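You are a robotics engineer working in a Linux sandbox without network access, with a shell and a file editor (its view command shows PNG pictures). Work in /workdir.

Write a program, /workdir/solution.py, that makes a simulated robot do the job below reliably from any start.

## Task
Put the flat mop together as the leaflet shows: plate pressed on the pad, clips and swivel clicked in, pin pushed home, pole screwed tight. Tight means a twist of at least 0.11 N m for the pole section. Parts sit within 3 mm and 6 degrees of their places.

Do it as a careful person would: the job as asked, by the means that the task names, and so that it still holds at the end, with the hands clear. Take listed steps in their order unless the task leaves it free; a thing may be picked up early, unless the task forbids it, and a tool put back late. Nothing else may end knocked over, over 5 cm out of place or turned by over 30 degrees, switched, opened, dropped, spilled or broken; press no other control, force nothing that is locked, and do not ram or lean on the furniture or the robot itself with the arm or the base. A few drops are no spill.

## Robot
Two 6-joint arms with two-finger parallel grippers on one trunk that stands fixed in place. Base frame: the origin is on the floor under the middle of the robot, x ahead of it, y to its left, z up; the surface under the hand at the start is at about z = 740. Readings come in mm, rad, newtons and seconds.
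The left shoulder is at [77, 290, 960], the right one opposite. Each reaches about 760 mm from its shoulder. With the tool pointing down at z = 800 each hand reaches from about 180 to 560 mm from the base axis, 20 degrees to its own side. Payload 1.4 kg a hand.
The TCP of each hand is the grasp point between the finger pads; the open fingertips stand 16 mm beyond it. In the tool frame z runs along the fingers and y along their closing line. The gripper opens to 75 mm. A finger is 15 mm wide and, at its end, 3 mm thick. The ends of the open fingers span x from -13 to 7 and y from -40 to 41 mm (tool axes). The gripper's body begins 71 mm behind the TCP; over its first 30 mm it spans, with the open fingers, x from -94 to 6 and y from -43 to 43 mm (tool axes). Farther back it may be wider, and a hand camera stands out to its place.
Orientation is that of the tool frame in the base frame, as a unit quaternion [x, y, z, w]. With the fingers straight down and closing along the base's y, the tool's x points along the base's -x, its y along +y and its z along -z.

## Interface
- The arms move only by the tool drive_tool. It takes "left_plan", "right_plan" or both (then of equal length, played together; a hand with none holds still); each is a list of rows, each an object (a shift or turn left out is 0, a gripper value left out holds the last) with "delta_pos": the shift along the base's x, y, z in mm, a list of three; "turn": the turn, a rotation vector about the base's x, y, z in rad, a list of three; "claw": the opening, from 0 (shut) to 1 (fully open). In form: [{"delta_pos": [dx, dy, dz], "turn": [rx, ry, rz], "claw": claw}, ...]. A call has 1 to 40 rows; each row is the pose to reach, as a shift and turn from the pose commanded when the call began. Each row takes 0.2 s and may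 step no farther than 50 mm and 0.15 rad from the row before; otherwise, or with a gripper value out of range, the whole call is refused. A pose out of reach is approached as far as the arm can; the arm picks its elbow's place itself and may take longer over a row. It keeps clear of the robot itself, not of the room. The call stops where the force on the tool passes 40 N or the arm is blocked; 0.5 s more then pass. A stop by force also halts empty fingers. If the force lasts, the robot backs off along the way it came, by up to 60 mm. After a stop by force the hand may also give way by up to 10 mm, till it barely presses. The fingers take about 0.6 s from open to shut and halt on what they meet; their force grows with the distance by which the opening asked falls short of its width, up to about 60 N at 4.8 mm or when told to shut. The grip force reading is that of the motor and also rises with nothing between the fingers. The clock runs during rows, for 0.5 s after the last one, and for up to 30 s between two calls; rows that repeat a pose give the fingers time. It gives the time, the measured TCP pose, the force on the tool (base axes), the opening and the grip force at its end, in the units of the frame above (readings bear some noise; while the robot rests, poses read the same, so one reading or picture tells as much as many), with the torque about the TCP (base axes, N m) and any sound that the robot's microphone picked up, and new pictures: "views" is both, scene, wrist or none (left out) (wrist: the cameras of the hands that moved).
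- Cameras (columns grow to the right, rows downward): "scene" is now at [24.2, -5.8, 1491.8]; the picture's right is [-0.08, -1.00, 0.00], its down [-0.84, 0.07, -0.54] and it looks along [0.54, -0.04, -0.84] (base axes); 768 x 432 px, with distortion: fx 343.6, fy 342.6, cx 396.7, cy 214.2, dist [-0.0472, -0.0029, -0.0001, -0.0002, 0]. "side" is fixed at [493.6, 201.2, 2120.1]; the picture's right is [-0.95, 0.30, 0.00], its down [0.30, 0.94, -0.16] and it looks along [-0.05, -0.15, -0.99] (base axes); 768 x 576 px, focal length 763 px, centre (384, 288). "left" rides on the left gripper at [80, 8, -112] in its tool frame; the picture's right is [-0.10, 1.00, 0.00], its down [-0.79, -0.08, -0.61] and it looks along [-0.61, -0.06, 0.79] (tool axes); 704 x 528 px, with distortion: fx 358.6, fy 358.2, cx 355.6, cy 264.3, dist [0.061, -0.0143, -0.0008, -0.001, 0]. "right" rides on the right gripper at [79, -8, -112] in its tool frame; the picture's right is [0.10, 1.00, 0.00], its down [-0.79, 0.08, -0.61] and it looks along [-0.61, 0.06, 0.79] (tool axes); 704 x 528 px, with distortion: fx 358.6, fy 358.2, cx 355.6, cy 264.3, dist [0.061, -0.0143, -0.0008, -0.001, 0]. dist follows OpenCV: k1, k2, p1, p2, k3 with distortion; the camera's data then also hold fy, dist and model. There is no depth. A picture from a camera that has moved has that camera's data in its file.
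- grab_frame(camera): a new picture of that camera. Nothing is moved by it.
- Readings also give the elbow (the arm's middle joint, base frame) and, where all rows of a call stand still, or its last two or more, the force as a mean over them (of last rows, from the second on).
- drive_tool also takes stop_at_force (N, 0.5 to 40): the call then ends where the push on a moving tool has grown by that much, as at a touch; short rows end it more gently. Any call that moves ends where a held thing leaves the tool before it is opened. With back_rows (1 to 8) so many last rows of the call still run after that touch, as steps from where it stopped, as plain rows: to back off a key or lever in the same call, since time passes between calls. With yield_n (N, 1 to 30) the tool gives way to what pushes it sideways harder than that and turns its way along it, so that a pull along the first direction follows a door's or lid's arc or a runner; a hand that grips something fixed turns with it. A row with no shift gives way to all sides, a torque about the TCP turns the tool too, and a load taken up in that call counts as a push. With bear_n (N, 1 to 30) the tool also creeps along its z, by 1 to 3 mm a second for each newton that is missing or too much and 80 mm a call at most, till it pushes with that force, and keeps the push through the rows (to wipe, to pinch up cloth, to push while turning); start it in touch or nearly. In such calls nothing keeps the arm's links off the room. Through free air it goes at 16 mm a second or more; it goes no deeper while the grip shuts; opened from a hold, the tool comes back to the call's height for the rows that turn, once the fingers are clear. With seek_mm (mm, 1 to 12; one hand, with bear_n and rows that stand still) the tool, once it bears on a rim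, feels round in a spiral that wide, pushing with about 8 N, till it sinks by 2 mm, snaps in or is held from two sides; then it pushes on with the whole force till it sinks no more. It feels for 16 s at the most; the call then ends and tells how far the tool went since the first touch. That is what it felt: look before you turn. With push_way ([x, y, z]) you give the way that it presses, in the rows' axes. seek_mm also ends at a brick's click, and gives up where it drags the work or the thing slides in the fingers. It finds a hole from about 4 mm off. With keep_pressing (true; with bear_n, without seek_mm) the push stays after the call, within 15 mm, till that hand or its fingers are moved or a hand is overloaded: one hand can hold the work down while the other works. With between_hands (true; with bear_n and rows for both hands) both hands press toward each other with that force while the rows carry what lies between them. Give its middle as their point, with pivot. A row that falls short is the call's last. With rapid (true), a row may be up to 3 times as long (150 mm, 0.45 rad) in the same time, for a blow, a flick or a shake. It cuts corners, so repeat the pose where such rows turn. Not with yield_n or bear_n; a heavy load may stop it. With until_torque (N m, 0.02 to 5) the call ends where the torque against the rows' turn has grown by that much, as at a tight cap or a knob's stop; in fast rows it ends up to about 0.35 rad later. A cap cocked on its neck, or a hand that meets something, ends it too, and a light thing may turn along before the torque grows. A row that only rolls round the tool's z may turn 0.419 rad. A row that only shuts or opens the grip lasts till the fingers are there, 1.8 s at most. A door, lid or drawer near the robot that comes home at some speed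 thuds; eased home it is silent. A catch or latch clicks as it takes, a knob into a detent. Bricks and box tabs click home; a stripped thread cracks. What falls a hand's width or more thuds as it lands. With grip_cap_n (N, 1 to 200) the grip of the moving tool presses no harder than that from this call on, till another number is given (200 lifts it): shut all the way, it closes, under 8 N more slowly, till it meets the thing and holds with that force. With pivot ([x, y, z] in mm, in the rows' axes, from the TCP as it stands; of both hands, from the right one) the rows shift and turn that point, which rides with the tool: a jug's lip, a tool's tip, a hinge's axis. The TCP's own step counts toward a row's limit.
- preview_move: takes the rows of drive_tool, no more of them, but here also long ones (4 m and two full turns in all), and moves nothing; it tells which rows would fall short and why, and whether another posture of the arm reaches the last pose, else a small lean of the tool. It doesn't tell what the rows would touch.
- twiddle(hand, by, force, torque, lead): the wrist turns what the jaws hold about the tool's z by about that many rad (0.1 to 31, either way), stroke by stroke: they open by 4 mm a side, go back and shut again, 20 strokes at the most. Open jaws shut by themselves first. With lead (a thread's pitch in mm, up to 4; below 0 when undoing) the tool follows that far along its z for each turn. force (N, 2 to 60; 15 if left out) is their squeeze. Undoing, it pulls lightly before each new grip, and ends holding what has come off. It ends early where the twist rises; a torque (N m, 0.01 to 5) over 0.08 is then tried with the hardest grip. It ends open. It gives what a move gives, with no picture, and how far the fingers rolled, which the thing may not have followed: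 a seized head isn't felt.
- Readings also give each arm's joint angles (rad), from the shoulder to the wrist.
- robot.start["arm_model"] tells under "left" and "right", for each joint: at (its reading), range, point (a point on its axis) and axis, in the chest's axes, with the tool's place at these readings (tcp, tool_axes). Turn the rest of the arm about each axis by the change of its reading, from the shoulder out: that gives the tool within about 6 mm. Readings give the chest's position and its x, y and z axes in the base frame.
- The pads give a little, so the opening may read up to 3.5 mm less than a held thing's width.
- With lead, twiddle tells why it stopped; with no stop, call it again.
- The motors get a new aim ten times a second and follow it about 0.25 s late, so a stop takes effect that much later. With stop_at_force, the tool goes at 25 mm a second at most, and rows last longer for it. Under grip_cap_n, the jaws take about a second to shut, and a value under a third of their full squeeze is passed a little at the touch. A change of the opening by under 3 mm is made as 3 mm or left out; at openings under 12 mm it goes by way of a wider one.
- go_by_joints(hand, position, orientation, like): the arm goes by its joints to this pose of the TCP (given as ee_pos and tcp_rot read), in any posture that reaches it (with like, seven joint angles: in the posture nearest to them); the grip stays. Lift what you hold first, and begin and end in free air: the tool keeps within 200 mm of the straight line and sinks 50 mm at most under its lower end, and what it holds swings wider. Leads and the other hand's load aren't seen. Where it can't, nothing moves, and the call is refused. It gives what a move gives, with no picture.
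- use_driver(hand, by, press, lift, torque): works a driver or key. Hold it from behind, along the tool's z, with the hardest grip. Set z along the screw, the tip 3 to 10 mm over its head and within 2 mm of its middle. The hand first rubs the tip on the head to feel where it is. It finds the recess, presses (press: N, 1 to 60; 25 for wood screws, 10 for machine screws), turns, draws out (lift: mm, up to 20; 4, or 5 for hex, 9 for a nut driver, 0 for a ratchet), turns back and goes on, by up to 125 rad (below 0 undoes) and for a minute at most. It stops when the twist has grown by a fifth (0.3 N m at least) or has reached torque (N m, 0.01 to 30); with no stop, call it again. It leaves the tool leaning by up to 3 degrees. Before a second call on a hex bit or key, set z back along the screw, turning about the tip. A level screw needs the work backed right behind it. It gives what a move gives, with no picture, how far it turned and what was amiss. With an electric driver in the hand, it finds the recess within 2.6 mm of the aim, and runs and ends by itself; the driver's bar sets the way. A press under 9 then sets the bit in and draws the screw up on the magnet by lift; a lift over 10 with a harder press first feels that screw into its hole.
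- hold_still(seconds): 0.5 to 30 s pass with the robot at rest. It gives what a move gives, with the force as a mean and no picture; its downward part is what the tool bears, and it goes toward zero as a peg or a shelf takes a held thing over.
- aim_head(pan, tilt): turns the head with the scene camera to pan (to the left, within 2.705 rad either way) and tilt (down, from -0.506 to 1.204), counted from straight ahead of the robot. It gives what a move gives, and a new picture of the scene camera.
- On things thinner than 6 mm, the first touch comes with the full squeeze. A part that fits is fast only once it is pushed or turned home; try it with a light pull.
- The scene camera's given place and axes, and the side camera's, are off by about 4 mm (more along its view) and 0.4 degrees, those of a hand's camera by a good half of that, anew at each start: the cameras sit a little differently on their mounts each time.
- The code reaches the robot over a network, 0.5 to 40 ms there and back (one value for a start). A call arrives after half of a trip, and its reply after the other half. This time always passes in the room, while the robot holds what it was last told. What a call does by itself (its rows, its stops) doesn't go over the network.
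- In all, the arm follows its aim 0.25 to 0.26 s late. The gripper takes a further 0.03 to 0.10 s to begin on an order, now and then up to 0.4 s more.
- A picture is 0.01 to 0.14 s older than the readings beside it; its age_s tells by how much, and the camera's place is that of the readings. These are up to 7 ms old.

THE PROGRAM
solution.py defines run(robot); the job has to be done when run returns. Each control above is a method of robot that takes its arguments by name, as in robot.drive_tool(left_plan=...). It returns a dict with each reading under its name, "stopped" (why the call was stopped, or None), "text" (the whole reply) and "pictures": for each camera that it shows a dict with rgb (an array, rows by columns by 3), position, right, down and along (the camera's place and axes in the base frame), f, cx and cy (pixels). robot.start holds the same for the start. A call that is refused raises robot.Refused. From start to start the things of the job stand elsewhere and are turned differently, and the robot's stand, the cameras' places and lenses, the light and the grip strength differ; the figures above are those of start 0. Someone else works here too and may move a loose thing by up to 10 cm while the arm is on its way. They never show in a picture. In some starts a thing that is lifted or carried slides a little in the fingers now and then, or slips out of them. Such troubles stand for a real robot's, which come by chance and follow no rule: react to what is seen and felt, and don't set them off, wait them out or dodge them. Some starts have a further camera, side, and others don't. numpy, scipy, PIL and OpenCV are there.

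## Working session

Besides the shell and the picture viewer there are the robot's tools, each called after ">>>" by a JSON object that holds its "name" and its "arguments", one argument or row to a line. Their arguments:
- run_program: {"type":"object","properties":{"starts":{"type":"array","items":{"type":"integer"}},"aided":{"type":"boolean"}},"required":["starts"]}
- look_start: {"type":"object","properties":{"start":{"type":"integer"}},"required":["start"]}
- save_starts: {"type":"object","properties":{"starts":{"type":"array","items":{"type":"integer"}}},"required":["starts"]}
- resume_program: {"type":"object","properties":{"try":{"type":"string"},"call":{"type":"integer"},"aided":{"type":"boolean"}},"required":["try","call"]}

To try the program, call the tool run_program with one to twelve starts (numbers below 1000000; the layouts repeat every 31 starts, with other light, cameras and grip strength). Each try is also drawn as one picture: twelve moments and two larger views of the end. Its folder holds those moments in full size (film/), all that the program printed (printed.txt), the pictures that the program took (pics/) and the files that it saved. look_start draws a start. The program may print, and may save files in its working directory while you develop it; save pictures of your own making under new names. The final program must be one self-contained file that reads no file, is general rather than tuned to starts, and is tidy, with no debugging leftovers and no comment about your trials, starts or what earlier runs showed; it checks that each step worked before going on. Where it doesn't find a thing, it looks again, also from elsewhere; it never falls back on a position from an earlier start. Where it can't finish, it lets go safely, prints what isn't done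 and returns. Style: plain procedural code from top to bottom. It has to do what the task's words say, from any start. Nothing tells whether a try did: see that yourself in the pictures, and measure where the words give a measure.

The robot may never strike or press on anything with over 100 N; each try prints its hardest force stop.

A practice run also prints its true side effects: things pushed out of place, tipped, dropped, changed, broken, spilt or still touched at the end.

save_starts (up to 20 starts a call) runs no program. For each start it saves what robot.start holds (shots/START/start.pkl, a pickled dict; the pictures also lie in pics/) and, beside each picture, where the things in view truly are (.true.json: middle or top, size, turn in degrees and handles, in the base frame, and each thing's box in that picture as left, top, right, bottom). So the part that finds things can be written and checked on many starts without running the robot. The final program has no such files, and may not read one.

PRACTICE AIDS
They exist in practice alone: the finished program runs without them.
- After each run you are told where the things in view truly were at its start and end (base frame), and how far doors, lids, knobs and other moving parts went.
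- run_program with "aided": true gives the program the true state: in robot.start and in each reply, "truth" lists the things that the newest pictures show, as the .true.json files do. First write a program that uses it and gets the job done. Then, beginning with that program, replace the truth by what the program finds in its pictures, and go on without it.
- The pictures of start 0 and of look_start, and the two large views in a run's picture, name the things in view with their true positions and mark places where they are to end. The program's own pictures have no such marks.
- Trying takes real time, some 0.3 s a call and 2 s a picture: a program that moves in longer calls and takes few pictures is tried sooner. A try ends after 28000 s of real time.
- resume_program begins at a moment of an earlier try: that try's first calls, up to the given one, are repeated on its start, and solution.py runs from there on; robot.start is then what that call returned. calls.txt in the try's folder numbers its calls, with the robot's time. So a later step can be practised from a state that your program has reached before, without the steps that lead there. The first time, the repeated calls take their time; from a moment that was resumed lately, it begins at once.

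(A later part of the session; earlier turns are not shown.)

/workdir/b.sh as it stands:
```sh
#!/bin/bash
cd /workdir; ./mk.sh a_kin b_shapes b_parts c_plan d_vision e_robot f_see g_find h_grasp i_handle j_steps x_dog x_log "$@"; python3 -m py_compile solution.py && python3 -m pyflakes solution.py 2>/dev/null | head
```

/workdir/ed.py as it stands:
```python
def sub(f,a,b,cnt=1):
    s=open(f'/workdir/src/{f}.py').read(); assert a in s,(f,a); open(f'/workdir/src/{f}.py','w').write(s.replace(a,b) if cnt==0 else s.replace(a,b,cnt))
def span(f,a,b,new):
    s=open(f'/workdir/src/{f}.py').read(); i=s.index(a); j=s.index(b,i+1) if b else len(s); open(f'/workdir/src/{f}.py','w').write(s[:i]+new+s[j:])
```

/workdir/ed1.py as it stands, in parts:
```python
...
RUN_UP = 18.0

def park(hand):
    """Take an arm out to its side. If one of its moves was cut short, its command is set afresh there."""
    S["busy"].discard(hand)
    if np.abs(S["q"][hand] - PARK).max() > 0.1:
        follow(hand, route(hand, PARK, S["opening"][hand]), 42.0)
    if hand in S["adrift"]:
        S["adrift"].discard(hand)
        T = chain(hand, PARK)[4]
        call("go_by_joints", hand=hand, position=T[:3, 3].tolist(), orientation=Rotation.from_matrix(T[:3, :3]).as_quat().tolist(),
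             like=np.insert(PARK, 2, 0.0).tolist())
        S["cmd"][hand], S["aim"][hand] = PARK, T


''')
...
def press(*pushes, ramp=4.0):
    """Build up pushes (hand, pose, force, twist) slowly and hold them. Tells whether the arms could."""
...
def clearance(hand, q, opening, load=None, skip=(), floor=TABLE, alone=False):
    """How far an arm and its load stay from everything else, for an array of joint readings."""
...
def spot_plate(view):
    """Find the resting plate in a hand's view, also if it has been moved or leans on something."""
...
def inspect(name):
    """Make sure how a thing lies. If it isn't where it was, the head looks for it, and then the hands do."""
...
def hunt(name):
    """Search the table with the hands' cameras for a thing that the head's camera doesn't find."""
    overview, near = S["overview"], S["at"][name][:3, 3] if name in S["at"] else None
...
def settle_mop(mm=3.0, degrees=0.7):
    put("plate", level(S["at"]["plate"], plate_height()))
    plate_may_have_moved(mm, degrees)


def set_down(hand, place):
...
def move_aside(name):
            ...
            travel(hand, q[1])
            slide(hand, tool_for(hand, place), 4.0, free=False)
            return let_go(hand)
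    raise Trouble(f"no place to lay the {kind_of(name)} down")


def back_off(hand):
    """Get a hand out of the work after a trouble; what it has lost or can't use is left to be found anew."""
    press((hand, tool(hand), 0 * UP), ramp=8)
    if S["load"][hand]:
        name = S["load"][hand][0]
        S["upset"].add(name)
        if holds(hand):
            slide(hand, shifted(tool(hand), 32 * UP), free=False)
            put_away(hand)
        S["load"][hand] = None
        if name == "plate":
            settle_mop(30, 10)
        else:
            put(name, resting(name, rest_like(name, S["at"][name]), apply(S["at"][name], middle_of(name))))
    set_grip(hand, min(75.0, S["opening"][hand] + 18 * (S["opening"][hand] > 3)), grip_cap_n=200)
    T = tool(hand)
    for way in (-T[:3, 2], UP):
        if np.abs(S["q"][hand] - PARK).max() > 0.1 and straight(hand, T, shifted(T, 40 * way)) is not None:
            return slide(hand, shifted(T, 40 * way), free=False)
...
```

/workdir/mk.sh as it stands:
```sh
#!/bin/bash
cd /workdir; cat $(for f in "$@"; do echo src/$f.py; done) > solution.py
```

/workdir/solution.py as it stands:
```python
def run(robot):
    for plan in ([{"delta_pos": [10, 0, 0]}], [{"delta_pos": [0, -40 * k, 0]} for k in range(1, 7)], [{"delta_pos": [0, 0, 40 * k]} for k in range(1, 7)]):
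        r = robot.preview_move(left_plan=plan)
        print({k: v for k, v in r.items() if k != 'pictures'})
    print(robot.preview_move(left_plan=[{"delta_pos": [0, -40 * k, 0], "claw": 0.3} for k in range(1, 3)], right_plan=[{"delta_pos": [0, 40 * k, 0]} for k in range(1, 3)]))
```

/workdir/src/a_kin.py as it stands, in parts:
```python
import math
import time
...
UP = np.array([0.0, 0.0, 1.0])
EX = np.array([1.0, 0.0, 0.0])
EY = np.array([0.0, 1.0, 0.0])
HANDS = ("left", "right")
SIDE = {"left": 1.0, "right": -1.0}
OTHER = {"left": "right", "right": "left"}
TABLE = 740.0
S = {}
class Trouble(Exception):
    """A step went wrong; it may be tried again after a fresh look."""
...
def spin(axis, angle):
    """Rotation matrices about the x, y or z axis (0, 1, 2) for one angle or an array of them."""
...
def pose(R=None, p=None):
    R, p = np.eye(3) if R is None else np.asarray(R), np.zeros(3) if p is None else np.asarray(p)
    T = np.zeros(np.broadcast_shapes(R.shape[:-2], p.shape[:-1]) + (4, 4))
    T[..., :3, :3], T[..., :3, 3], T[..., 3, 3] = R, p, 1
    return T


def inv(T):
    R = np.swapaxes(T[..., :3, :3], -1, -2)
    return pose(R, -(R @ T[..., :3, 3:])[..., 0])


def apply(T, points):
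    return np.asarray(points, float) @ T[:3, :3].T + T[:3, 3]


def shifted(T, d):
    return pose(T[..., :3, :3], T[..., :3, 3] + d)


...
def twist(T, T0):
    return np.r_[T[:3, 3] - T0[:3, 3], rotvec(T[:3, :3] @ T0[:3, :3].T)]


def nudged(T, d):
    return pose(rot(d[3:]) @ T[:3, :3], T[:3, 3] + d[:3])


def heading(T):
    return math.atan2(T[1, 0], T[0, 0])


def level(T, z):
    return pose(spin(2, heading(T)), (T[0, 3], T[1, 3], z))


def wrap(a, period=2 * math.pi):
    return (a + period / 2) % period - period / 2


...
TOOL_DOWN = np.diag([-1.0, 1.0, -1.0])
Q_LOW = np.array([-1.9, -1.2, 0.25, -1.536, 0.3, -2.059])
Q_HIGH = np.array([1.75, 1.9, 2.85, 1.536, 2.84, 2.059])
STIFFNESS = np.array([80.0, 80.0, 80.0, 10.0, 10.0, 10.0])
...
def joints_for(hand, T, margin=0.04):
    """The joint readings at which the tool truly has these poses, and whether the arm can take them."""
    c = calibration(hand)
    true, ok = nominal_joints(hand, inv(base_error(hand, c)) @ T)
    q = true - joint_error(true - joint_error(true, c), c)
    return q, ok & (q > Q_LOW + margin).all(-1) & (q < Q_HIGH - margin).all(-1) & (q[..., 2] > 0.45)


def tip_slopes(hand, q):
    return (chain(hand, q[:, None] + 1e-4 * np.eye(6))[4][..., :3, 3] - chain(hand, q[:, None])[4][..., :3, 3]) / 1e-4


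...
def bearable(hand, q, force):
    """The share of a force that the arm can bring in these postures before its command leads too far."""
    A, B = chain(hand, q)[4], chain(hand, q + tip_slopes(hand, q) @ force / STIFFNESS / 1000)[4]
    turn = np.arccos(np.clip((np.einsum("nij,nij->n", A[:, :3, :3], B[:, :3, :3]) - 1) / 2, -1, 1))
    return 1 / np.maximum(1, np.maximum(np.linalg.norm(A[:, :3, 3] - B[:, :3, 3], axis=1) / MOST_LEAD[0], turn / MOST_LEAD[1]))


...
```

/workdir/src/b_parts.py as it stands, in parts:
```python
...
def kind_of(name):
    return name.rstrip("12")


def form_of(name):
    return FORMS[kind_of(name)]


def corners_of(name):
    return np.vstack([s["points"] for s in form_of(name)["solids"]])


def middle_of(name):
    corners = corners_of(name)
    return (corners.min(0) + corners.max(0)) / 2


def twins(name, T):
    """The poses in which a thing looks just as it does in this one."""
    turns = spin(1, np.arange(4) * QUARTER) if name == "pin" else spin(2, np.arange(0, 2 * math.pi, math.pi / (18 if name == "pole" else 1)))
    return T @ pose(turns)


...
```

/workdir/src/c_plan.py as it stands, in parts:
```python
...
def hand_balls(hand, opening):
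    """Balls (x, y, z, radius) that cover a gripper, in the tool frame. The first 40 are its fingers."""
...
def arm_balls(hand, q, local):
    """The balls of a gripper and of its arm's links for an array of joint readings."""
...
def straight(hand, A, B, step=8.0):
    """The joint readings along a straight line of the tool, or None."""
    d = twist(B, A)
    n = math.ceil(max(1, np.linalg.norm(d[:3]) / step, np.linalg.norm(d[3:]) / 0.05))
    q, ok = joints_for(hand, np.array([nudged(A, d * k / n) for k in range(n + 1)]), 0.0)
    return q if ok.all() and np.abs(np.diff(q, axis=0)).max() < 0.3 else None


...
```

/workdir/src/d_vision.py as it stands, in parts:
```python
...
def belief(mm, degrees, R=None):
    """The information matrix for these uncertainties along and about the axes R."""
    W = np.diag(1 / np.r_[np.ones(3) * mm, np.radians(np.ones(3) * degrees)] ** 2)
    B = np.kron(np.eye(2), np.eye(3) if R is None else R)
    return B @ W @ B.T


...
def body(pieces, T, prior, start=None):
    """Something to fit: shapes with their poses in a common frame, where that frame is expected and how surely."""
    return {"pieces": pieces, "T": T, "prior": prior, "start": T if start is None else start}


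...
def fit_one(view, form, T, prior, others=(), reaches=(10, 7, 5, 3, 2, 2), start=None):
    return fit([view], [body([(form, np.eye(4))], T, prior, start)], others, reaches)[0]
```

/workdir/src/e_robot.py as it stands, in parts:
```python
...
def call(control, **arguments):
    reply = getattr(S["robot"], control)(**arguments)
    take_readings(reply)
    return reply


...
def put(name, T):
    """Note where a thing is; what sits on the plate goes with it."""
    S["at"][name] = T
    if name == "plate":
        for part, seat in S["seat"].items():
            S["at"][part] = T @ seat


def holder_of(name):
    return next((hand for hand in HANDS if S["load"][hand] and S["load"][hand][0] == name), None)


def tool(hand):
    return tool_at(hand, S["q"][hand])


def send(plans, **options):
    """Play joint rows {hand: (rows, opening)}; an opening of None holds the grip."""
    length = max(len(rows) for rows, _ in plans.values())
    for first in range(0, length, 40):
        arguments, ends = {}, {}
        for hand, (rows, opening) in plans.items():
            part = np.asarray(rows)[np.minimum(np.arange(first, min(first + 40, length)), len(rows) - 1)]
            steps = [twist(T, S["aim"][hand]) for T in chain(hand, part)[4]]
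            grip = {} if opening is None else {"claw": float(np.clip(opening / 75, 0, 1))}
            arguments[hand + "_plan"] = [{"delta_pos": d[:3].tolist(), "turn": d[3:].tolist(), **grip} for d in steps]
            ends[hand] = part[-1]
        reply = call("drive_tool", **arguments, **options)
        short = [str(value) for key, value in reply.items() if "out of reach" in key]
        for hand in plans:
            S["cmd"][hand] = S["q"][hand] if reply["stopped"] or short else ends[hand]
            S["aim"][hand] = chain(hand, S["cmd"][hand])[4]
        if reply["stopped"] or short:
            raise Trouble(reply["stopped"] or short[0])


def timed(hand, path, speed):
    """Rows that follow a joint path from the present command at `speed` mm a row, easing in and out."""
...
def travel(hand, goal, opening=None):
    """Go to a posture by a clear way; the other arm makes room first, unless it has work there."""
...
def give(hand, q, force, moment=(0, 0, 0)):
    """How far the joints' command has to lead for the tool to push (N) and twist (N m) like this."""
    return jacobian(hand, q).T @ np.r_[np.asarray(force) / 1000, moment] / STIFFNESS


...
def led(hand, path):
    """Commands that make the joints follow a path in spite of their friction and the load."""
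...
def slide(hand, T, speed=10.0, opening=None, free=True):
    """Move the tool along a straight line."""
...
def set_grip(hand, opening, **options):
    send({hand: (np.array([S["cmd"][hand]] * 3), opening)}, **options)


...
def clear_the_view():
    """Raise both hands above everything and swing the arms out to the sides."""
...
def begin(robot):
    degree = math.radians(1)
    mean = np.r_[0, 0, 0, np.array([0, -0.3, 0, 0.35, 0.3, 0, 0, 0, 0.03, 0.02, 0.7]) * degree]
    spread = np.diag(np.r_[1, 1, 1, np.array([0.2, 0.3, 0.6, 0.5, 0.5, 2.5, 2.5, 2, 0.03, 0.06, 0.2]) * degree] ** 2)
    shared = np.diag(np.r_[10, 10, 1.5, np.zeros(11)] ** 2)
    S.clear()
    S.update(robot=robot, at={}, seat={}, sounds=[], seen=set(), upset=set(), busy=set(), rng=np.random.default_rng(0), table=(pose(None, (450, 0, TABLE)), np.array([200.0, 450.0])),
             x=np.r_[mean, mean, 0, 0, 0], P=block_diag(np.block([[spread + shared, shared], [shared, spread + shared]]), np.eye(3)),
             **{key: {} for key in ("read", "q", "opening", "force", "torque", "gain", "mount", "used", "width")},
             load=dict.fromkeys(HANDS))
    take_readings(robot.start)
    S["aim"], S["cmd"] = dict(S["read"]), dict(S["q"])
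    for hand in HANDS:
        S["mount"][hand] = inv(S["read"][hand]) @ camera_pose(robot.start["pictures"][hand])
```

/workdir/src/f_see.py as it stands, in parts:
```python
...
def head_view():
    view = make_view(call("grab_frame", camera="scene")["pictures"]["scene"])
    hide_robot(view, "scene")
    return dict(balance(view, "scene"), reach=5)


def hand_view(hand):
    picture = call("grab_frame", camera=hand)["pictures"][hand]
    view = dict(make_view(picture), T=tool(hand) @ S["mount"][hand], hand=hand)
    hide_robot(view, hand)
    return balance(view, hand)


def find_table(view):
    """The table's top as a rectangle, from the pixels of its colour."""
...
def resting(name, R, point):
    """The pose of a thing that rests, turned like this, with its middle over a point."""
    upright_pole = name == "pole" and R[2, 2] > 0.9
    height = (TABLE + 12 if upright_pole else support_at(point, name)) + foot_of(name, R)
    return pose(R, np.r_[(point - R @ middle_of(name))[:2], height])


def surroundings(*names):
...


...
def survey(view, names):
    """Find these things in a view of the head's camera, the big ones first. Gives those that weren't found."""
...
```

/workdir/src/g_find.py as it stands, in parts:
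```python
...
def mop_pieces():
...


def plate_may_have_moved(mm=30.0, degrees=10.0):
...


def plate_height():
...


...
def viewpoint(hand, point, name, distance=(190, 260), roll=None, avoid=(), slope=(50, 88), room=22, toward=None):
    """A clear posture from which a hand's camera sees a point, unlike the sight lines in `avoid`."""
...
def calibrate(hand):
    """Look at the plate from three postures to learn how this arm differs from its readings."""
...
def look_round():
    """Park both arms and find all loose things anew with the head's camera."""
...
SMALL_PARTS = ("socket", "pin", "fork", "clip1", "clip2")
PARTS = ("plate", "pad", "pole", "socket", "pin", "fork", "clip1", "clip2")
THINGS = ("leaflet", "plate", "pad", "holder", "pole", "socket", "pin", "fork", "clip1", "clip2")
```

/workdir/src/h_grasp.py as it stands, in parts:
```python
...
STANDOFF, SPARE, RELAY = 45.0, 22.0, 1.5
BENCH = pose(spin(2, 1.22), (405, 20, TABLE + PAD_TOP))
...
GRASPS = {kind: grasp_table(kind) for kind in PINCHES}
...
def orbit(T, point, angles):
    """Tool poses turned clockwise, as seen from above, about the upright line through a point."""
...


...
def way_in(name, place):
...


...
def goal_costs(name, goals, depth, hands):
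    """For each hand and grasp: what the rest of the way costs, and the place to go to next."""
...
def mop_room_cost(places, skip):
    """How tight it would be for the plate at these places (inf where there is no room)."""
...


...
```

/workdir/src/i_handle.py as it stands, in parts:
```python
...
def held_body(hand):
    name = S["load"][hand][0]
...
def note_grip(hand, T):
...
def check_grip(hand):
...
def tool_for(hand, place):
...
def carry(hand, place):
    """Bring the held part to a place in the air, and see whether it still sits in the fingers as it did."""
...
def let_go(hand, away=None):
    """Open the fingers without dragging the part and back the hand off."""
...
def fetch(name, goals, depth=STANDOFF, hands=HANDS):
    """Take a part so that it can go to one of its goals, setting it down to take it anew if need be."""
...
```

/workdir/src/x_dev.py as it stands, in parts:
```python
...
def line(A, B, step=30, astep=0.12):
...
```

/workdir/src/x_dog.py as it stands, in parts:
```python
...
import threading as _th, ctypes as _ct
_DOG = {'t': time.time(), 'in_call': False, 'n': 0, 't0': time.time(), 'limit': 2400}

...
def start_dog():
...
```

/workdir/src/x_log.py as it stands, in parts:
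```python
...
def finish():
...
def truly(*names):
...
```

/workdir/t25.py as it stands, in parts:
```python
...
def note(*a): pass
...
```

```bash
cd /workdir; sed -i "s#^f='src/\(.*\)\.py'#f='\1'#" ed1.py; python3 ed1.py; grep -h "short" runs/033_start0/printed.txt | cut -c1-200 | head -5
cat > src/j_steps.py <<'E'


# ---------------------------------------------------------------- putting a held part into its seat

FORK_SEAT = pose(None, (0, 0, 3.5))
SEATS = {"clip": [pose(None, (s * SLOT_AT, 0, PLATE_TOP - 7.3)) for s in (1, -1)], "fork": [FORK_SEAT],
         "socket": [shifted(FORK_SEAT, (HOLE_AT - 14) * UP)],
         "pin": [pose(spin(2, a)) @ pose(None, (0, -13, 3.5 + HOLE_AT)) for a in (0, math.pi)],
         "pole": [shifted(FORK_SEAT, (HOLE_AT + 70 - STUB) * UP)]}

# For each kind of part, in mm: how deep its seat is, how far past the rim the first and the second push
# are aimed, and how much may then be left to go and how far it may be off the seat's line.
ENTRIES = {"plate": (2, 8, 0, 4.0, 1.5), "clip": (8, 9, 0, 5.5, 2.2), "fork": (20.5, 9, 22, 16.0, 2.2),
           "socket": (26, 9, 29, 2.0, 1.6), "pin": (32, 6, 0, 32.8, 1.4), "pole": (26, 10, 20, 17.0, 4.5)}


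def watch(hand, point, name, toward, distance, slope, room=22):
    """Bring the other hand's camera to see a point where this hand works. Tells whether it could."""
    S["busy"] = {hand}
    for _ in range(2):
        q, _ = viewpoint(OTHER[hand], point, name, distance, slope=slope, room=room, toward=toward)
        if q is not None:
            travel(OTHER[hand], q, 75.0)
            S["busy"].add(OTHER[hand])
            return True
    park(OTHER[hand])
    return False


def onlooker_view(hand):
    """The other hand's view of the mop, brought into line with where the mop is thought to be."""
    view = dict(hand_view(OTHER[hand]), loose=belief(5, 1.2))
    fit([view], [body(mop_pieces(), S["at"]["plate"], belief(0.1, 0.01))], surroundings("plate", *S["seat"]), (24, 16, 10, 7, 5))
    return view


def sight_seat(hand, seat, earlier=(), strict=True):
    """Measure the held part against the mop, with the other hand's camera too if that is near. Gives the part's goal."""
    views, name = [hand_view(hand), *earlier], S["load"][hand][0]
    if OTHER[hand] in S["busy"]:
        views.append(onlooker_view(hand))
    mop = body(mop_pieces(), S["at"]["plate"], belief((2.5, 2.5, 2), (0.4, 0.4, 0.7)))
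    held, mop = fit(views, [held_body(hand), mop], surroundings(name, "plate", *S["seat"]), (14, 10, 7, 5, 3, 2, 2))
    note('seat', name, round(held['score'], 2), round(mop['score'], 2), D(twist(inv(mop['T'] @ seat) @ held['T'], np.eye(4))), truly('plate', kind_of(name).replace('pole', 'section')))
    if strict and (mop["score"] < 0.3 or held["score"] < 0.25):
        raise Trouble(f"the {kind_of(name)} or the mop isn't where it should be")
    note_grip(hand, held["T"])
    if mop["score"] > 0.3:
        put("plate", mop["T"])
    return S["at"]["plate"] @ seat


def short_of(name, goal):
    """How far a part still has to go into its seat, and how far it is off that line."""
    off, way = goal[:3, 3] - S["at"][name][:3, 3], way_in(name, goal)
    return off @ way, np.linalg.norm(off - (off @ way) * way)


def insert(hand, seat, goal, aim=sight_seat, check=sight_seat):
    """Bring the held part into its seat without force. Each try is rehearsed and measured just short of the rim."""
    name, bias = S["load"][hand][0], np.zeros(6)
    depth, first, second, most_left, most_aside = ENTRIES[kind_of(name)]
    way = way_in(name, goal)
    for number in range(14):
        bias += come_in(hand, tool_for(hand, shifted(goal, -(depth + 6) * way)), way, 0, bias) / min(number + 1.3, 3)
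        check_grip(hand)
        goal = aim(hand, seat)
        scatter = np.cross(way, S["rng"].normal(0, min(0.8, 0.15 * number), 3))
        for start, beyond in ((-RUN_UP, first), (first, second))[:1 + (second > 0)]:
            come_in(hand, tool_for(hand, shifted(goal, scatter - depth * way)), way, beyond, bias, start)
            goal = check(hand, seat)
            left, aside = short_of(name, goal)
            if left > depth - 2.5:
                break
        note('insert', name, number, round(left, 1), round(aside, 1), S['force'][hand])
        if left < most_left and aside < most_aside:
            return goal
    raise Trouble(f"the {kind_of(name)} doesn't go into its place")


def bring(name, seats, short=0.0):
    """Fetch a part and carry it to before one of its seats, wherever the mop then lies. Gives the hand and the seat."""
    inspect("plate")
    seats, depth = [T for seat in seats for T in twins(name, seat)], ENTRIES[kind_of(name)][0]

    def goals():
        return [shifted(T, -short * way_in(name, T)) for T in S["at"]["plate"] @ seats]

    hand, goal = fetch(name, goals, depth + 26 - short)
    seat = seats[np.abs(np.array(goals()) - goal).sum((1, 2)).argmin()]
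    for _ in range(3):
        goal = S["at"]["plate"] @ seat
        carry(hand, shifted(goal, -(depth + 20) * way_in(name, goal)))
        if name == "pole" and watch(hand, apply(goal, 35 * UP), name, SIDE[hand] * EY, (200, 260), (25, 45), 35):
            found = spot_plate(hand_view(OTHER[hand]))
        else:
            found = spot_plate(hand_view(hand))
        put(name, tool(hand) @ S["load"][hand][1])
        if found and np.linalg.norm((S["at"]["plate"] @ seat - goal)[:3, 3]) < 8:
            return hand, seat
    raise Trouble("the mop isn't where it was seen")


def leave_in(hand, seat):
    """Let go of a part that now sits on the mop."""
    S["seat"][S["load"][hand][0]] = seat
    settle_mop(2, 0.5)
    let_go(hand)


def look_in_seat(name, point):
    """Measure from two sides how a part sits on the mop. Gives its twist off its seat in the plate's axes, or None."""
    seat, lines, views = S["seat"][name], [], []
    for _ in range(3):
        view = len(views) < 2 and close_view(name, apply(S["at"]["plate"] @ seat, point), (170, 230), (22, 45), lines)
        result = view and spot_plate(view)
        if result:
            views.append(dict(view, T=S["at"]["plate"] @ inv(result["T"]) @ view["T"], loose=belief(1, 0.2)))
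    if not views:
        raise Trouble("the mop isn't where it was seen")
    plate = S["at"]["plate"]
    bodies = [body([(form_of(name), np.eye(4))], plate @ seat, belief(5, 4)), body(mop_pieces(name), plate, belief(0.1, 0.02))]
    part = fit(views, bodies, surroundings("plate", *S["seat"]), (14, 10, 7, 5, 3, 2, 2))[0]
    note('in seat', name, len(views), round(part['score'], 2), round(part['count']), D(twist(inv(plate) @ part['T'], seat)), truly('plate', kind_of(name).replace('pole', 'section')))
    return twist(inv(plate) @ part["T"], seat) if part["score"] > 0.35 else None


def unseat(name, steps):
    """A part has turned out not to be in its seat: it is a loose thing again, and these steps are to be done anew."""
    del S["seat"][name]
    S["upset"].add(name)
    S["done"] -= set(steps)
    raise Trouble(f"the {kind_of(name)} isn't in its place")


# ---------------------------------------------------------------- the steps of the leaflet


def prepare():
    """Find the table and the things on it, and learn the arms' errors."""
    for pan in (0.0, 0.5, -0.5):
        call("aim_head", pan=pan, tilt=1.0)
        view = head_view()
        if not pan:
            find_table(view)
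        matches = survey(view, [name for name in THINGS if name not in S["at"]])
        note('survey', {name: round(m, 2) for name, m in matches.items()})
        if "plate" in S["at"]:
            break
    else:
        hunt("plate")
    if pan:
        call("aim_head", pan=0.0, tilt=1.0)
    plate_may_have_moved(2.0, 0.5)
    for hand in HANDS:
        calibrate(hand)
    for name in PARTS:
        if name not in S["at"]:
            hunt(name)


def clear_off(name, room):
    """Move the small parts aside that lie on the plate or the pad or right beside it."""
    for part in SMALL_PARTS:
        points = apply(inv(S["at"][name]), apply(S["at"][part], form_of(part)["core"]))
        if (np.abs(points[:, :2]) < np.add(corners_of(name).max(0)[:2], room)).all(1).any():
            move_aside(part)


def side_view(hand):
    if OTHER[hand] in S["busy"]:
        return dict(hand_view(OTHER[hand]), loose=belief(4, 0.6))
    return dict(head_view(), loose=belief(8, 0.5))


def sight_pad(hand, seat):
    """Measure the held plate against the pad. Gives the plate's goal."""
    pad = body([(FORMS["pad"], np.eye(4))], S["at"]["pad"], belief((4, 4, 1.5), (0.3, 0.3, 1.5)))
    plate, pad = fit([hand_view(hand), side_view(hand)], [held_body(hand), pad], surroundings("plate", "pad"), (16, 12, 9, 7, 5, 3, 2, 2))
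    note('pad', round(plate['score'], 2), round(pad['score'], 2), round(pad['count']), D(twist(plate['T'], pad['T'] @ seat)), truly('pad', 'plate'))
    if pad["score"] < 0.35 or plate["score"] < 0.35:
        raise Trouble("the pad isn't where it was seen")
    note_grip(hand, plate["T"])
    put("pad", pad["T"])
    return pad["T"] @ seat


def pad_hangs_on(hand, seat):
    """Tell whether the pad has come up with the lifted plate."""
    view = side_view(hand)
    plate = fit([view], [held_body(hand)], surroundings("plate", "pad"), (16, 12, 9, 7, 5, 3, 2, 2))[0]["T"]
    fixed = dict(view, loose=belief(0.5, 0.05))
    left, hanging = (fit_one(fixed.copy(), FORMS["pad"], T, belief(2, 0.4), [(FORMS["plate"], plate)], (6, 4, 3, 2))
                     for T in (S["at"]["pad"], plate @ inv(seat)))
    note('lifted', round(left['score'], 2), round(left['count']), round(hanging['score'], 2), round(hanging['count']), truly('pad', 'plate'))
    return hanging["score"] > left["score"]


def lay_plate():
    clear_off("plate", 8)
    clear_off("pad", 12)
    inspect("pad")
    pressed = np.linalg.norm((S["at"]["plate"] - S["at"]["pad"])[:2, 3]) < 12
    hand, goal = fetch("plate", lambda: twins("plate", shifted(level(S["at"]["pad"], TABLE), PAD_TOP * UP)))
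    seat = inv(level(S["at"]["pad"], TABLE)) @ goal
    carry(hand, shifted(goal, 30 * UP))
    end = goal[:3, 0] * np.sign(goal[1, 0] * SIDE[OTHER[hand]])
    watch(hand, goal[:3, 3] + 125 * end, "plate", 0.7 * EX - end, (220, 300), (35, 55), 30)
    for force in (26, 32, 36, 36, None):
        if pressed and pad_hangs_on(hand, seat):
            S["seat"]["pad"] = inv(seat)
            put("plate", S["at"]["plate"])
            return
        if force:
            insert(hand, seat, sight_pad(hand, seat), sight_pad, sight_pad)
            T = tool(hand)
            pressed = press((hand, T, -force * UP), ramp=6)
            press((hand, T, 0 * UP), ramp=8)
            slide(hand, shifted(T, 28 * UP), free=False)
            check_grip(hand)
    raise Trouble("the pad doesn't stick to the plate")


def bench_cost(places):
    """How awkward it is for the later steps to have the mop lie at these places."""
    turn = wrap(np.arctan2(places[:, 1, 0], places[:, 0, 0]) - heading(BENCH), math.pi)
    return (np.linalg.norm((places[:, :2, 3] - BENCH[:2, 3]) / (40, 55), axis=1) ** 2 + (turn / 0.2) ** 2
            + 0.6 * mop_room_cost(places, ("plate", "pad")))


def move_to_bench():
    """Set the mop down where both hands can work on it."""
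    hand = holder_of("plate")
    if hand is None:
        inspect("plate")
        if plate_lies_flat() and bench_cost(S["at"]["plate"][None])[0] < 4:
            return
        hand, _ = fetch("plate", lambda: twins("plate", BENCH))
    places = np.array([pose(spin(2, a + half) @ BENCH[:3, :3], BENCH[:3, 3] + (x, y, 0)) for x in range(-75, 121, 15)
                       for y in range(-140, 101, 20) for a in (-0.3, -0.15, 0, 0.15, 0.3, 0.45) for half in (0, math.pi)])
    cost = bench_cost(places) + 0.2 * np.abs(wrap(np.arctan2(places[:, 1, 0], places[:, 0, 0]) - heading(S["at"]["plate"])))
    T = tool_for(hand, places)
    for poses in (T, shifted(T, 25 * UP), shifted(T, -STANDOFF * T[:, :3, 2])):
        cost[~joints_for(hand, poses, 0.07)[1]] = np.inf
    note('bench', places[cost.argmin()][:3, 3], np.degrees(heading(places[cost.argmin()])), cost.min())
    set_down(hand, places[cost.argmin()] if np.isfinite(cost.min()) else level(S["at"]["plate"], plate_height()))


def clicked():
    heard = re.findall("snap|click|pop", " ".join(S["sounds"]))
    return bool(heard) and heard[-1] != "pop"


def click_in(name):
    """Push a clip or the fork into its seat, harder and harder and at last rocking it, till it clicks."""
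    taken = [seat[:3, 3] for seat in S["seat"].values()]
    hand, seat = bring(name, [T for T in SEATS[kind_of(name)] if all(np.linalg.norm(T[:3, 3] - p) > 1 for p in taken)])
    S["sounds"].clear()
    insert(hand, seat, S["at"]["plate"] @ seat)
    T = tool(hand)
    for force, rock in ((6, 0), (11, 0), (15, 0), (19, 0), (24, 0), (29, 0), (29, 0.2), (29, -0.2), (34, 0)):
        if not clicked():
            press((hand, T, -force * UP, rock * T[:3, 1]))
            note('press', force, S['force'][hand], S['sounds'])
    press((hand, T, -2 * UP), ramp=6)
    if not clicked():
        raise Trouble(f"the {kind_of(name)} doesn't click")
    leave_in(hand, seat)
    if not clicked():
        unseat(name, ())


def set_socket():
    hand, seat = bring("socket", SEATS["socket"])
    insert(hand, seat, S["at"]["plate"] @ seat)
    leave_in(hand, seat)
    check_socket()


def check_socket():
    off = look_in_seat("socket", 45 * UP)
    if off is None or np.linalg.norm(off[:3]) > 2.5 or np.linalg.norm(off[3:5]) > 0.1:
        unseat("socket", ("socket set in the fork",))


def shows(hand, T, point):
    """Whether a hand's camera has a point in sight past its shut fingers, for an array of tool poses, and the sight lines."""
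    camera = T @ S["mount"][hand]
    seen = (inv(camera) @ np.r_[point, 1])[:, :3]
    across, down = seen[:, 0] / np.maximum(seen[:, 2], 1), seen[:, 1] / np.maximum(seen[:, 2], 1)
    free = (np.abs(across) < 0.75) & (np.abs(down) < 0.55) & ((down < -0.15) | (np.abs(across) > 0.25 + 0.3 * down))
    return free, (point - camera[:, :3, 3]) / np.linalg.norm(seen, axis=1)[:, None]


HOLD, BRACE = 30.0, 13.0


def hold_down(hand, sweep, point, way):
    """Set shut fingers on the plate where they can hold it against a push and see a point, clear of the other arm's commands."""
    rng, n, plate, force = S["rng"], 20000, S["at"]["plate"], -HOLD * UP - BRACE * way
    along = rng.uniform(35, 112, n)
    tips = apply(plate, np.column_stack([along * np.sign(plate[1, 0] * SIDE[hand]), rng.uniform(-28, 28, n), np.full(n, PLATE_TOP)]))
    R = spin(2, rng.uniform(-math.pi, math.pi, n)) @ spin(1, rng.uniform(0.1, 0.85, n)) @ spin(2, rng.uniform(-math.pi, math.pi, n)) @ TOOL_DOWN
    T = pose(R, tips - R @ (1, 0, 15) + UP * (5.6 * np.abs(R[:, 2, :1]) + 2.8 * np.abs(R[:, 2, 1:2])))
    q, ok = joints_for(hand, T, 0.1)
    above, ok_above = joints_for(hand, shifted(T, 25 * UP), 0.05)
    T, q, above, along = (a[ok & ok_above] for a in (T, q, above, along))
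    in_view, sight = shows(hand, T, point)
    share = bearable(hand, q, force)
    leant = q + share[:, None] * (tip_slopes(hand, q) @ force) / STIFFNESS / 1000
    holding = share * (0.58 * HOLD + BRACE) * (1 - along / 175)
    cost = -np.minimum(holding, 20) + 6 * ~in_view + 12 * np.maximum(0, 0.1 - sight @ way) + 4 * (sight @ way) ** 2
    best = np.argsort(cost)[:3000]
    for postures, theirs in itertools.product((leant, q, above), sweep):
        if len(best):
            best = best[arm_gaps(hand, *arm_balls(hand, postures[best], hand_balls(hand, 0.0)), theirs) > 10][:600]
    for postures, skip, least in ((q, ("plate",), 10), (above, (), 10), (q, (), -2)):
        if len(best):
            best = best[clearance(hand, postures[best], 0.0, skip=skip, alone=True) > least]
    if not len(best):
        raise Trouble("no room to hold the mop down")
    note('hold', holding[best[0]], in_view[best[0]], sight[best[0]] @ way, along[best[0]], np.degrees(q[best[0]]).round())
    S["busy"].update(HANDS)
    set_grip(hand, 0.0)
    travel(hand, above[best[0]])
    come_in(hand, T[best[0]], -UP, 5.0)
    rest = tool(hand)
    press((hand, rest, -10 * UP))
    return rest


def start_pin():
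    """Push the pin about halfway in while the other hand holds the mop."""
    hand, seat = bring("pin", SEATS["pin"], 12)
    goal, other = sight_seat(hand, seat), OTHER[hand]
    way = way_in("pin", goal)
    sweep = [leaning(hand, tool_for(hand, shifted(goal, -left * way)), force * way) for left, force in ((54, 0), (30, 0), (14, 0), (22, 20))]
    rest = hold_down(other, sweep, goal[:3, 3] - 5 * way, way)
    try:
        for _ in range(3):
            goal = insert(hand, seat, goal)
            for force in range(4, 26, 2):
                left, aside = short_of("pin", goal)
                if left < 17 or aside > 3 or not press((hand, tool_for(hand, shifted(goal, -left * way)), force * way),
                                                       (other, rest, -min(HOLD, 10 + 2 * force) * UP - min(BRACE, 0.7 * force) * way)):
                    break
                goal = sight_seat(hand, seat, strict=False)
                note('press', force, S['force'][hand], S['force'][other])
            press((hand, tool_for(hand, shifted(goal, -short_of("pin", goal)[0] * way)), way), (other, rest, -10 * UP), ramp=8)
            left, aside = short_of("pin", sight_seat(hand, seat, strict=False))
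            if left < 22 and aside < 3:
                break
        else:
            raise Trouble("the pin doesn't go in")
    except Trouble:
        slide(hand, shifted(tool(hand), -25 * way), free=False)
        raise
    leave_in(hand, seat @ pose(None, (0, -left, 0)))
    press((other, rest, 0 * UP), ramp=6)
    slide(other, shifted(tool(other), 35 * UP), free=False)


def squeeze_pose(seat, left):
    """A hand and a tool pose (in the plate's frame) whose fingers close on the pin's head and, beside its hole, on the fork."""
    way, choices = (S["at"]["plate"] @ seat)[:3, 1], []
    for hand, slant, flip in itertools.product(HANDS, np.radians(np.r_[-56:-15:4, 16:57:4]), (0, math.pi)):
        R = spin(1, slant) @ spin(2, flip) @ TOOL_DOWN
        local = pose(seat[:3, :3] @ R, apply(seat, (0, (5 - left) / 2, 0) - R @ (1, 0, 15 + 6.3)))
        T = S["at"]["plate"] @ local
        q, ok = joints_for(hand, np.array([T, shifted(T, -STANDOFF * T[:3, 2]), shifted(T, left / 2 * way)]), 0.05)
        if ok.all() and min(clearance(hand, q[:2], min(75, 58 + left), alone=True).min(),
                            clearance(hand, q[2], 47.0, skip=("pin", "fork"), alone=True)[0]) > 0.5:
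            margin = np.minimum(q[0] - Q_LOW, Q_HIGH - q[0])
            choices.append((2 * np.exp(-margin / 0.15).sum() + 4 * abs(abs(slant) - 0.65) + 0.5 * S["rng"].random(), hand, local))
    if not choices:
        raise Trouble("no room to push the pin home")
    return min(choices, key=lambda choice: choice[0])[1:]


def pin_seat():
    """The pin's seat on the side where it sticks, and how far it is from home."""
    seat = min(SEATS["pin"], key=lambda T: np.linalg.norm((T - S["seat"]["pin"])[:3, 3]))
    return seat, -(inv(seat) @ S["seat"]["pin"])[1, 3]


def measure_pin():
    off = look_in_seat("pin", -12 * EY)
    if off is None:
        unseat("pin", ("pin started",))
    seat = pin_seat()[0]
    S["seat"]["pin"] = shifted(S["seat"]["pin"], seat[:3, 1] * (off[:3] @ seat[:3, 1]))
    put("plate", S["at"]["plate"])


def squeeze_pin():
    """Push the pin home by closing the fingers on its head and the fork's far cheek."""
    measure_pin()
    seat, left = pin_seat()
    hand, local = squeeze_pose(seat, left)
    if not approach(hand, "plate", local, min(75, 58 + left)):
        raise Trouble("the mop isn't where it was seen")
    for cap in (14, 22, 30, 42):
        set_grip(hand, 0.0, grip_cap_n=cap)
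        note('cap', cap, S['opening'][hand], S['sounds'])
    width = S["opening"][hand]
    if width > 44:
        S["seat"]["pin"] = shifted(S["seat"]["pin"], seat[:3, 1] * (left - max(0, width - 46.8)))
    set_grip(hand, min(75, max(62, width + 12)), grip_cap_n=200)
    slide(hand, shifted(tool(hand), -STANDOFF * tool(hand)[:3, 2]))
    settle_mop(6, 1)
    measure_pin()
    if not 44 < width < 47.8 or pin_seat()[1] > 2:
        raise Trouble("the pin isn't home")


def sight_pole(hand, seat):
    """Measure the pole's end against the socket, with the other hand's camera from two sides."""
    views = []
    for toward in (SIDE[hand] * EY, EX):
        if watch(hand, apply(S["at"]["plate"] @ seat, 35 * UP), "pole", toward, (150, 200), (20, 35), 35):
            views.append(onlooker_view(hand))
    return sight_seat(hand, seat, views[:1])


def start_pole():
    """Stand the pole in the socket, on its thread; the hand keeps hold of it."""
    hand, seat = bring("pole", SEATS["pole"])
    goal = insert(hand, seat, sight_pole(hand, seat), sight_pole)
    S["seat"]["pole"], S["load"][hand], S["screwing"] = shifted(seat, short_of("pole", goal)[0] * UP), None, hand
    park(OTHER[hand])


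def arc(hand, T, point, angle):
    """The postures in which the tool goes round a point by an angle, as far as it can."""
    q, ok = joints_for(hand, orbit(T, point, np.linspace(0, angle, math.ceil(abs(angle) / 0.06) + 1)), 0.06)
    return q[:np.cumprod(ok).sum()]


def swing(hand, path, force):
    rows = led(hand, path) + [give(hand, q, force) for q in path]
    send({hand: (np.vstack([timed(hand, rows[:1], 20.0), rows[1:], rows[-1]]), None)})


def mop_from_above(T):
    """Where the head's camera has the mop, starting from a pose."""
    return fit([head_view()], [body(mop_pieces("pole"), T, belief((8, 8, 3), (0.5, 0.5, 5)))], surroundings("plate", *S["seat"]), (5, 5, 5, 4, 3, 2, 2))[0]["T"]


def grasp_pole():
    """Take hold of the pole where it stands in the socket. Gives the hand."""
    inspect("plate")
    costs = goal_costs("pole", [S["at"]["pole"]], 10)
    hand = min(HANDS, key=lambda hand: costs[hand][0].min())
    if not np.isfinite(costs[hand][0].min()) or not approach(hand, "pole", GRASPS["pole"]["T"][costs[hand][0].argmin()], 56.0):
        raise Trouble("the pole can't be taken where it stands")
    set_grip(hand, 0.0)
    return hand


def screw_pole():
    """Turn the pole stroke by stroke, a little at a time, till the twist rises or the mop turns along."""
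    hand = S.pop("screwing", None) or grasp_pole()
    T, point = tool(hand), apply(S["at"]["plate"], SEATS["pole"][0][:3, 3])
    T = shifted(T, (point - apply(T, 7 * UP)) * (1, 1, 0))
    seen, free, tight = mop_from_above(S["at"]["plate"]), {}, False
    for stroke in range(16):
        path = arc(hand, T, point, 2.3)
        if len(path) < 10:
            raise Trouble("no room to turn the pole")
        for k in range(1, len(path), 3):
            swing(hand, path[k:k + 3], -3 * UP)
            twisting = S["torque"][hand][2]
            note('turn', stroke, k, twisting, S['force'][hand], round(tool(hand)[2, 3], 1), S['sounds'])
            tight = twisting - free.get(k, 0.05) > TIGHT
            if tight:
                break
            free[k] = min(twisting, 0.1)
        press((hand, tool(hand), 0 * UP))
        set_grip(hand, 56.0)
        now = mop_from_above(seen)
        moved, seen = twist(now, seen) * (1, 1, 0, 0, 0, 1), now
        note('stroke', stroke, D(moved), truly('section', 'socket', 'plate'))
        put("plate", nudged(S["at"]["plate"], moved))
        if tight or moved[5] < -0.1:
            break
        T, point = shifted(T, moved[:3]), point + moved[:3]
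        swing(hand, arc(hand, T, point, 2.3)[::-2], 0 * UP)
        come_in(hand, T, T[:3, 2])
        set_grip(hand, 0.0)
        if not 22 < S["opening"][hand] < 31:
            raise Trouble("the fingers have missed the pole")
    else:
        raise Trouble("the pole doesn't get tight")
    slide(hand, shifted(tool(hand), -60 * tool(hand)[:3, 2]))
    S["seat"]["pole"] = shifted(S["seat"]["pole"], UP * (SEATS["pole"][0] - S["seat"]["pole"])[2, 3])
    settle_mop(5, 2)
    off = look_in_seat("pole", 35 * UP)
    if off is None:
        unseat("pole", ("pole stood in the socket",))
    if off[2] > 2.5:
        raise Trouble("the pole isn't screwed home")


TIGHT = 0.17
STEPS = {"things found": prepare, "plate pressed on the pad": lay_plate, "mop laid ready": move_to_bench,
         "first clip clicked in": lambda: click_in("clip1"), "second clip clicked in": lambda: click_in("clip2"),
         "fork clicked in": lambda: click_in("fork"), "socket set in the fork": set_socket, "pin started": start_pin,
         "pin pushed home": squeeze_pin, "pole stood in the socket": start_pole, "pole screwed tight": screw_pole}


def withdraw():
    """Get both hands out of the work, with nothing left in them, and park them."""
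    S["busy"].clear()
    S.pop("screwing", None)
    for hand in sorted(HANDS, key=lambda hand: S["load"][hand] is not None):
        back_off(hand)
    for hand in HANDS:
        park(hand)


def recover():
    withdraw()
    if "things found" in S["done"]:
        look_round()
    if "socket" in S["seat"] and "pin" not in S["seat"]:
        check_socket()


def run(robot):
    begin(robot)
    clear_the_view()
    failures, troubled = dict.fromkeys(STEPS, 0), False
    for _ in range(50):
        step = next((step for step in STEPS if step not in S["done"]), None)
        if step is None or failures[step] >= 8:
            break
        try:
            if troubled:
                recover()
            troubled = False
            note('STEP', step)
            STEPS[step]()
            S["done"].add(step)
            S["busy"].clear()
        except Trouble as trouble:
            note('TROUBLE', trouble)
            failures[step] += 1
            troubled = True
    try:
        withdraw()
    except Trouble as trouble:
        print("The hands could not be taken clear:", trouble)
    missing = [step for step in STEPS if step not in S["done"]]
    print("Not done: " + ", ".join(missing) if missing else "The mop is put together.")
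E
cat > src/m1.py <<'E'


_run = run


def run(robot):
    start_dog(); robot = Spy(robot)
    try:
        _run(robot)
    finally:
        finish()
E
head -9 src/a_kin.py; sed -i 's/^import math$/import itertools\nimport math\nimport re/' src/a_kin.py; sed -i "s/'limit': 2400/'limit': 4000/" src/x_dog.py; ./b.sh m1
```

```text
{'stopped': None, 'text': 'left hand would fall short: row 3, 4, 5, 6 (row 3: the arm would meet the other arm; short by 17.0 mm and 0.0 rad; no clear posture reaches the last pose from here)', 'left 
{'stopped': None, 'text': 'left hand would fall short: row 1, 2, 3, 4, 5, 6 (row 1: joint 4 at its end (1 is at the shoulder); short by 6.0 mm and 0.0 rad; no clear posture reaches the last pose from 
{'stopped': None, 'text': 'left hand would fall short: row 2 (row 2: the arm would meet the other arm; short by 30.0 mm and 0.0 rad; another posture of the arm reaches the last pose)\nright hand would
import math
import time

import cv2
import numpy as np
from scipy.linalg import block_diag
from scipy.spatial import ConvexHull
from scipy.spatial.transform import Rotation
```

```bash
cd /workdir; cat > ed2.py <<'E'
from ed import *
f='e_robot'
sub(f,'''    """Play joint rows {hand: (rows, opening)}; an opening of None holds the grip."""''','''    """Play joint rows {hand: (rows, opening)}. The fingers move during the last rows; an opening of None holds the grip."""''')
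sub(f,'''            arguments[hand + "_plan"] = [{"delta_pos": d[:3].tolist(), "turn": d[3:].tolist(), **grip} for d in steps]
''','''            arguments[hand + "_plan"] = [{"delta_pos": d[:3].tolist(), "turn": d[3:].tolist(), **(grip if k >= length - 7 else {})}
                                         for k, d in enumerate(steps, first)]
''')
sub(f,'''def park(hand):''','''def parked(hand):
    return np.abs(S["q"][hand] - PARK).max() < 0.1


def park(hand):''')
sub(f,'''    if np.abs(S["q"][hand] - PARK).max() > 0.1:
        follow''','''    if not parked(hand):
        follow''')
sub(f,'''        S["adrift"].discard(hand)
''','''        S["adrift"].discard(hand)
        note('adrift', np.degrees(S['q'][hand] - PARK))
''')
sub(f,'''        S["cmd"][hand], S["aim"][hand] = PARK, T
''','''        S["cmd"][hand], S["aim"][hand] = PARK, T
        note('afresh', np.degrees(S['q'][hand] - PARK))
''')
sub(f,'''    S["aim"], S["cmd"] = dict(S["read"]), dict(S["q"])
''','''    S["aim"], S["cmd"], S["adrift"] = dict(S["read"]), dict(S["q"]), set(HANDS)
''')
f='i_handle'
sub(f,'''            slide(hand, tool_for(hand, place), 4.0, free=False)
            return let_go(hand)
    raise Trouble(f"no place to lay the {kind_of(name)} down")
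''','''            break
    else:
        place = resting(name, T[:3, :3], apply(T, middle_of(name)))
    slide(hand, tool_for(hand, place), 4.0, free=False)
    let_go(hand)
''')
sub(f,'''    press((hand, tool(hand), 0 * UP), ramp=8)
    if S["load"]''','''    if parked(hand):
        return
    press((hand, tool(hand), 0 * UP), ramp=8)
    if S["load"]''')
sub(f,'''        if np.abs(S["q"][hand] - PARK).max() > 0.1 and straight(''','''        if straight(''')
f='j_steps'
sub(f,'''            views.append(dict(view, T=S["at"]["plate"] @ inv(result["T"]) @ view["T"], loose=belief(1, 0.2)))
''','''            views.append(dict(view, T=inv(result["T"]) @ view["T"]))
''')
sub(f,'''    plate = S["at"]["plate"]
    bodies''','''    plate = S["at"]["plate"]
    views = [dict(view, T=plate @ view["T"], loose=belief(1, 0.2)) for view in views]
    bodies''')
sub(f,'''    slide(other, shifted(tool(other), 35 * UP), free=False)
''','''    slide(other, shifted(tool(other), 35 * UP), free=False)
    park(other)
''')
sub(f,'''    for pan in (0.0, 0.5, -0.5):
''','''    for hand in HANDS:
        park(hand)
    for pan in (0.0, 0.5, -0.5):
''')
E
python3 ed2.py; ./b.sh m1
```

```text
(no output)
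```

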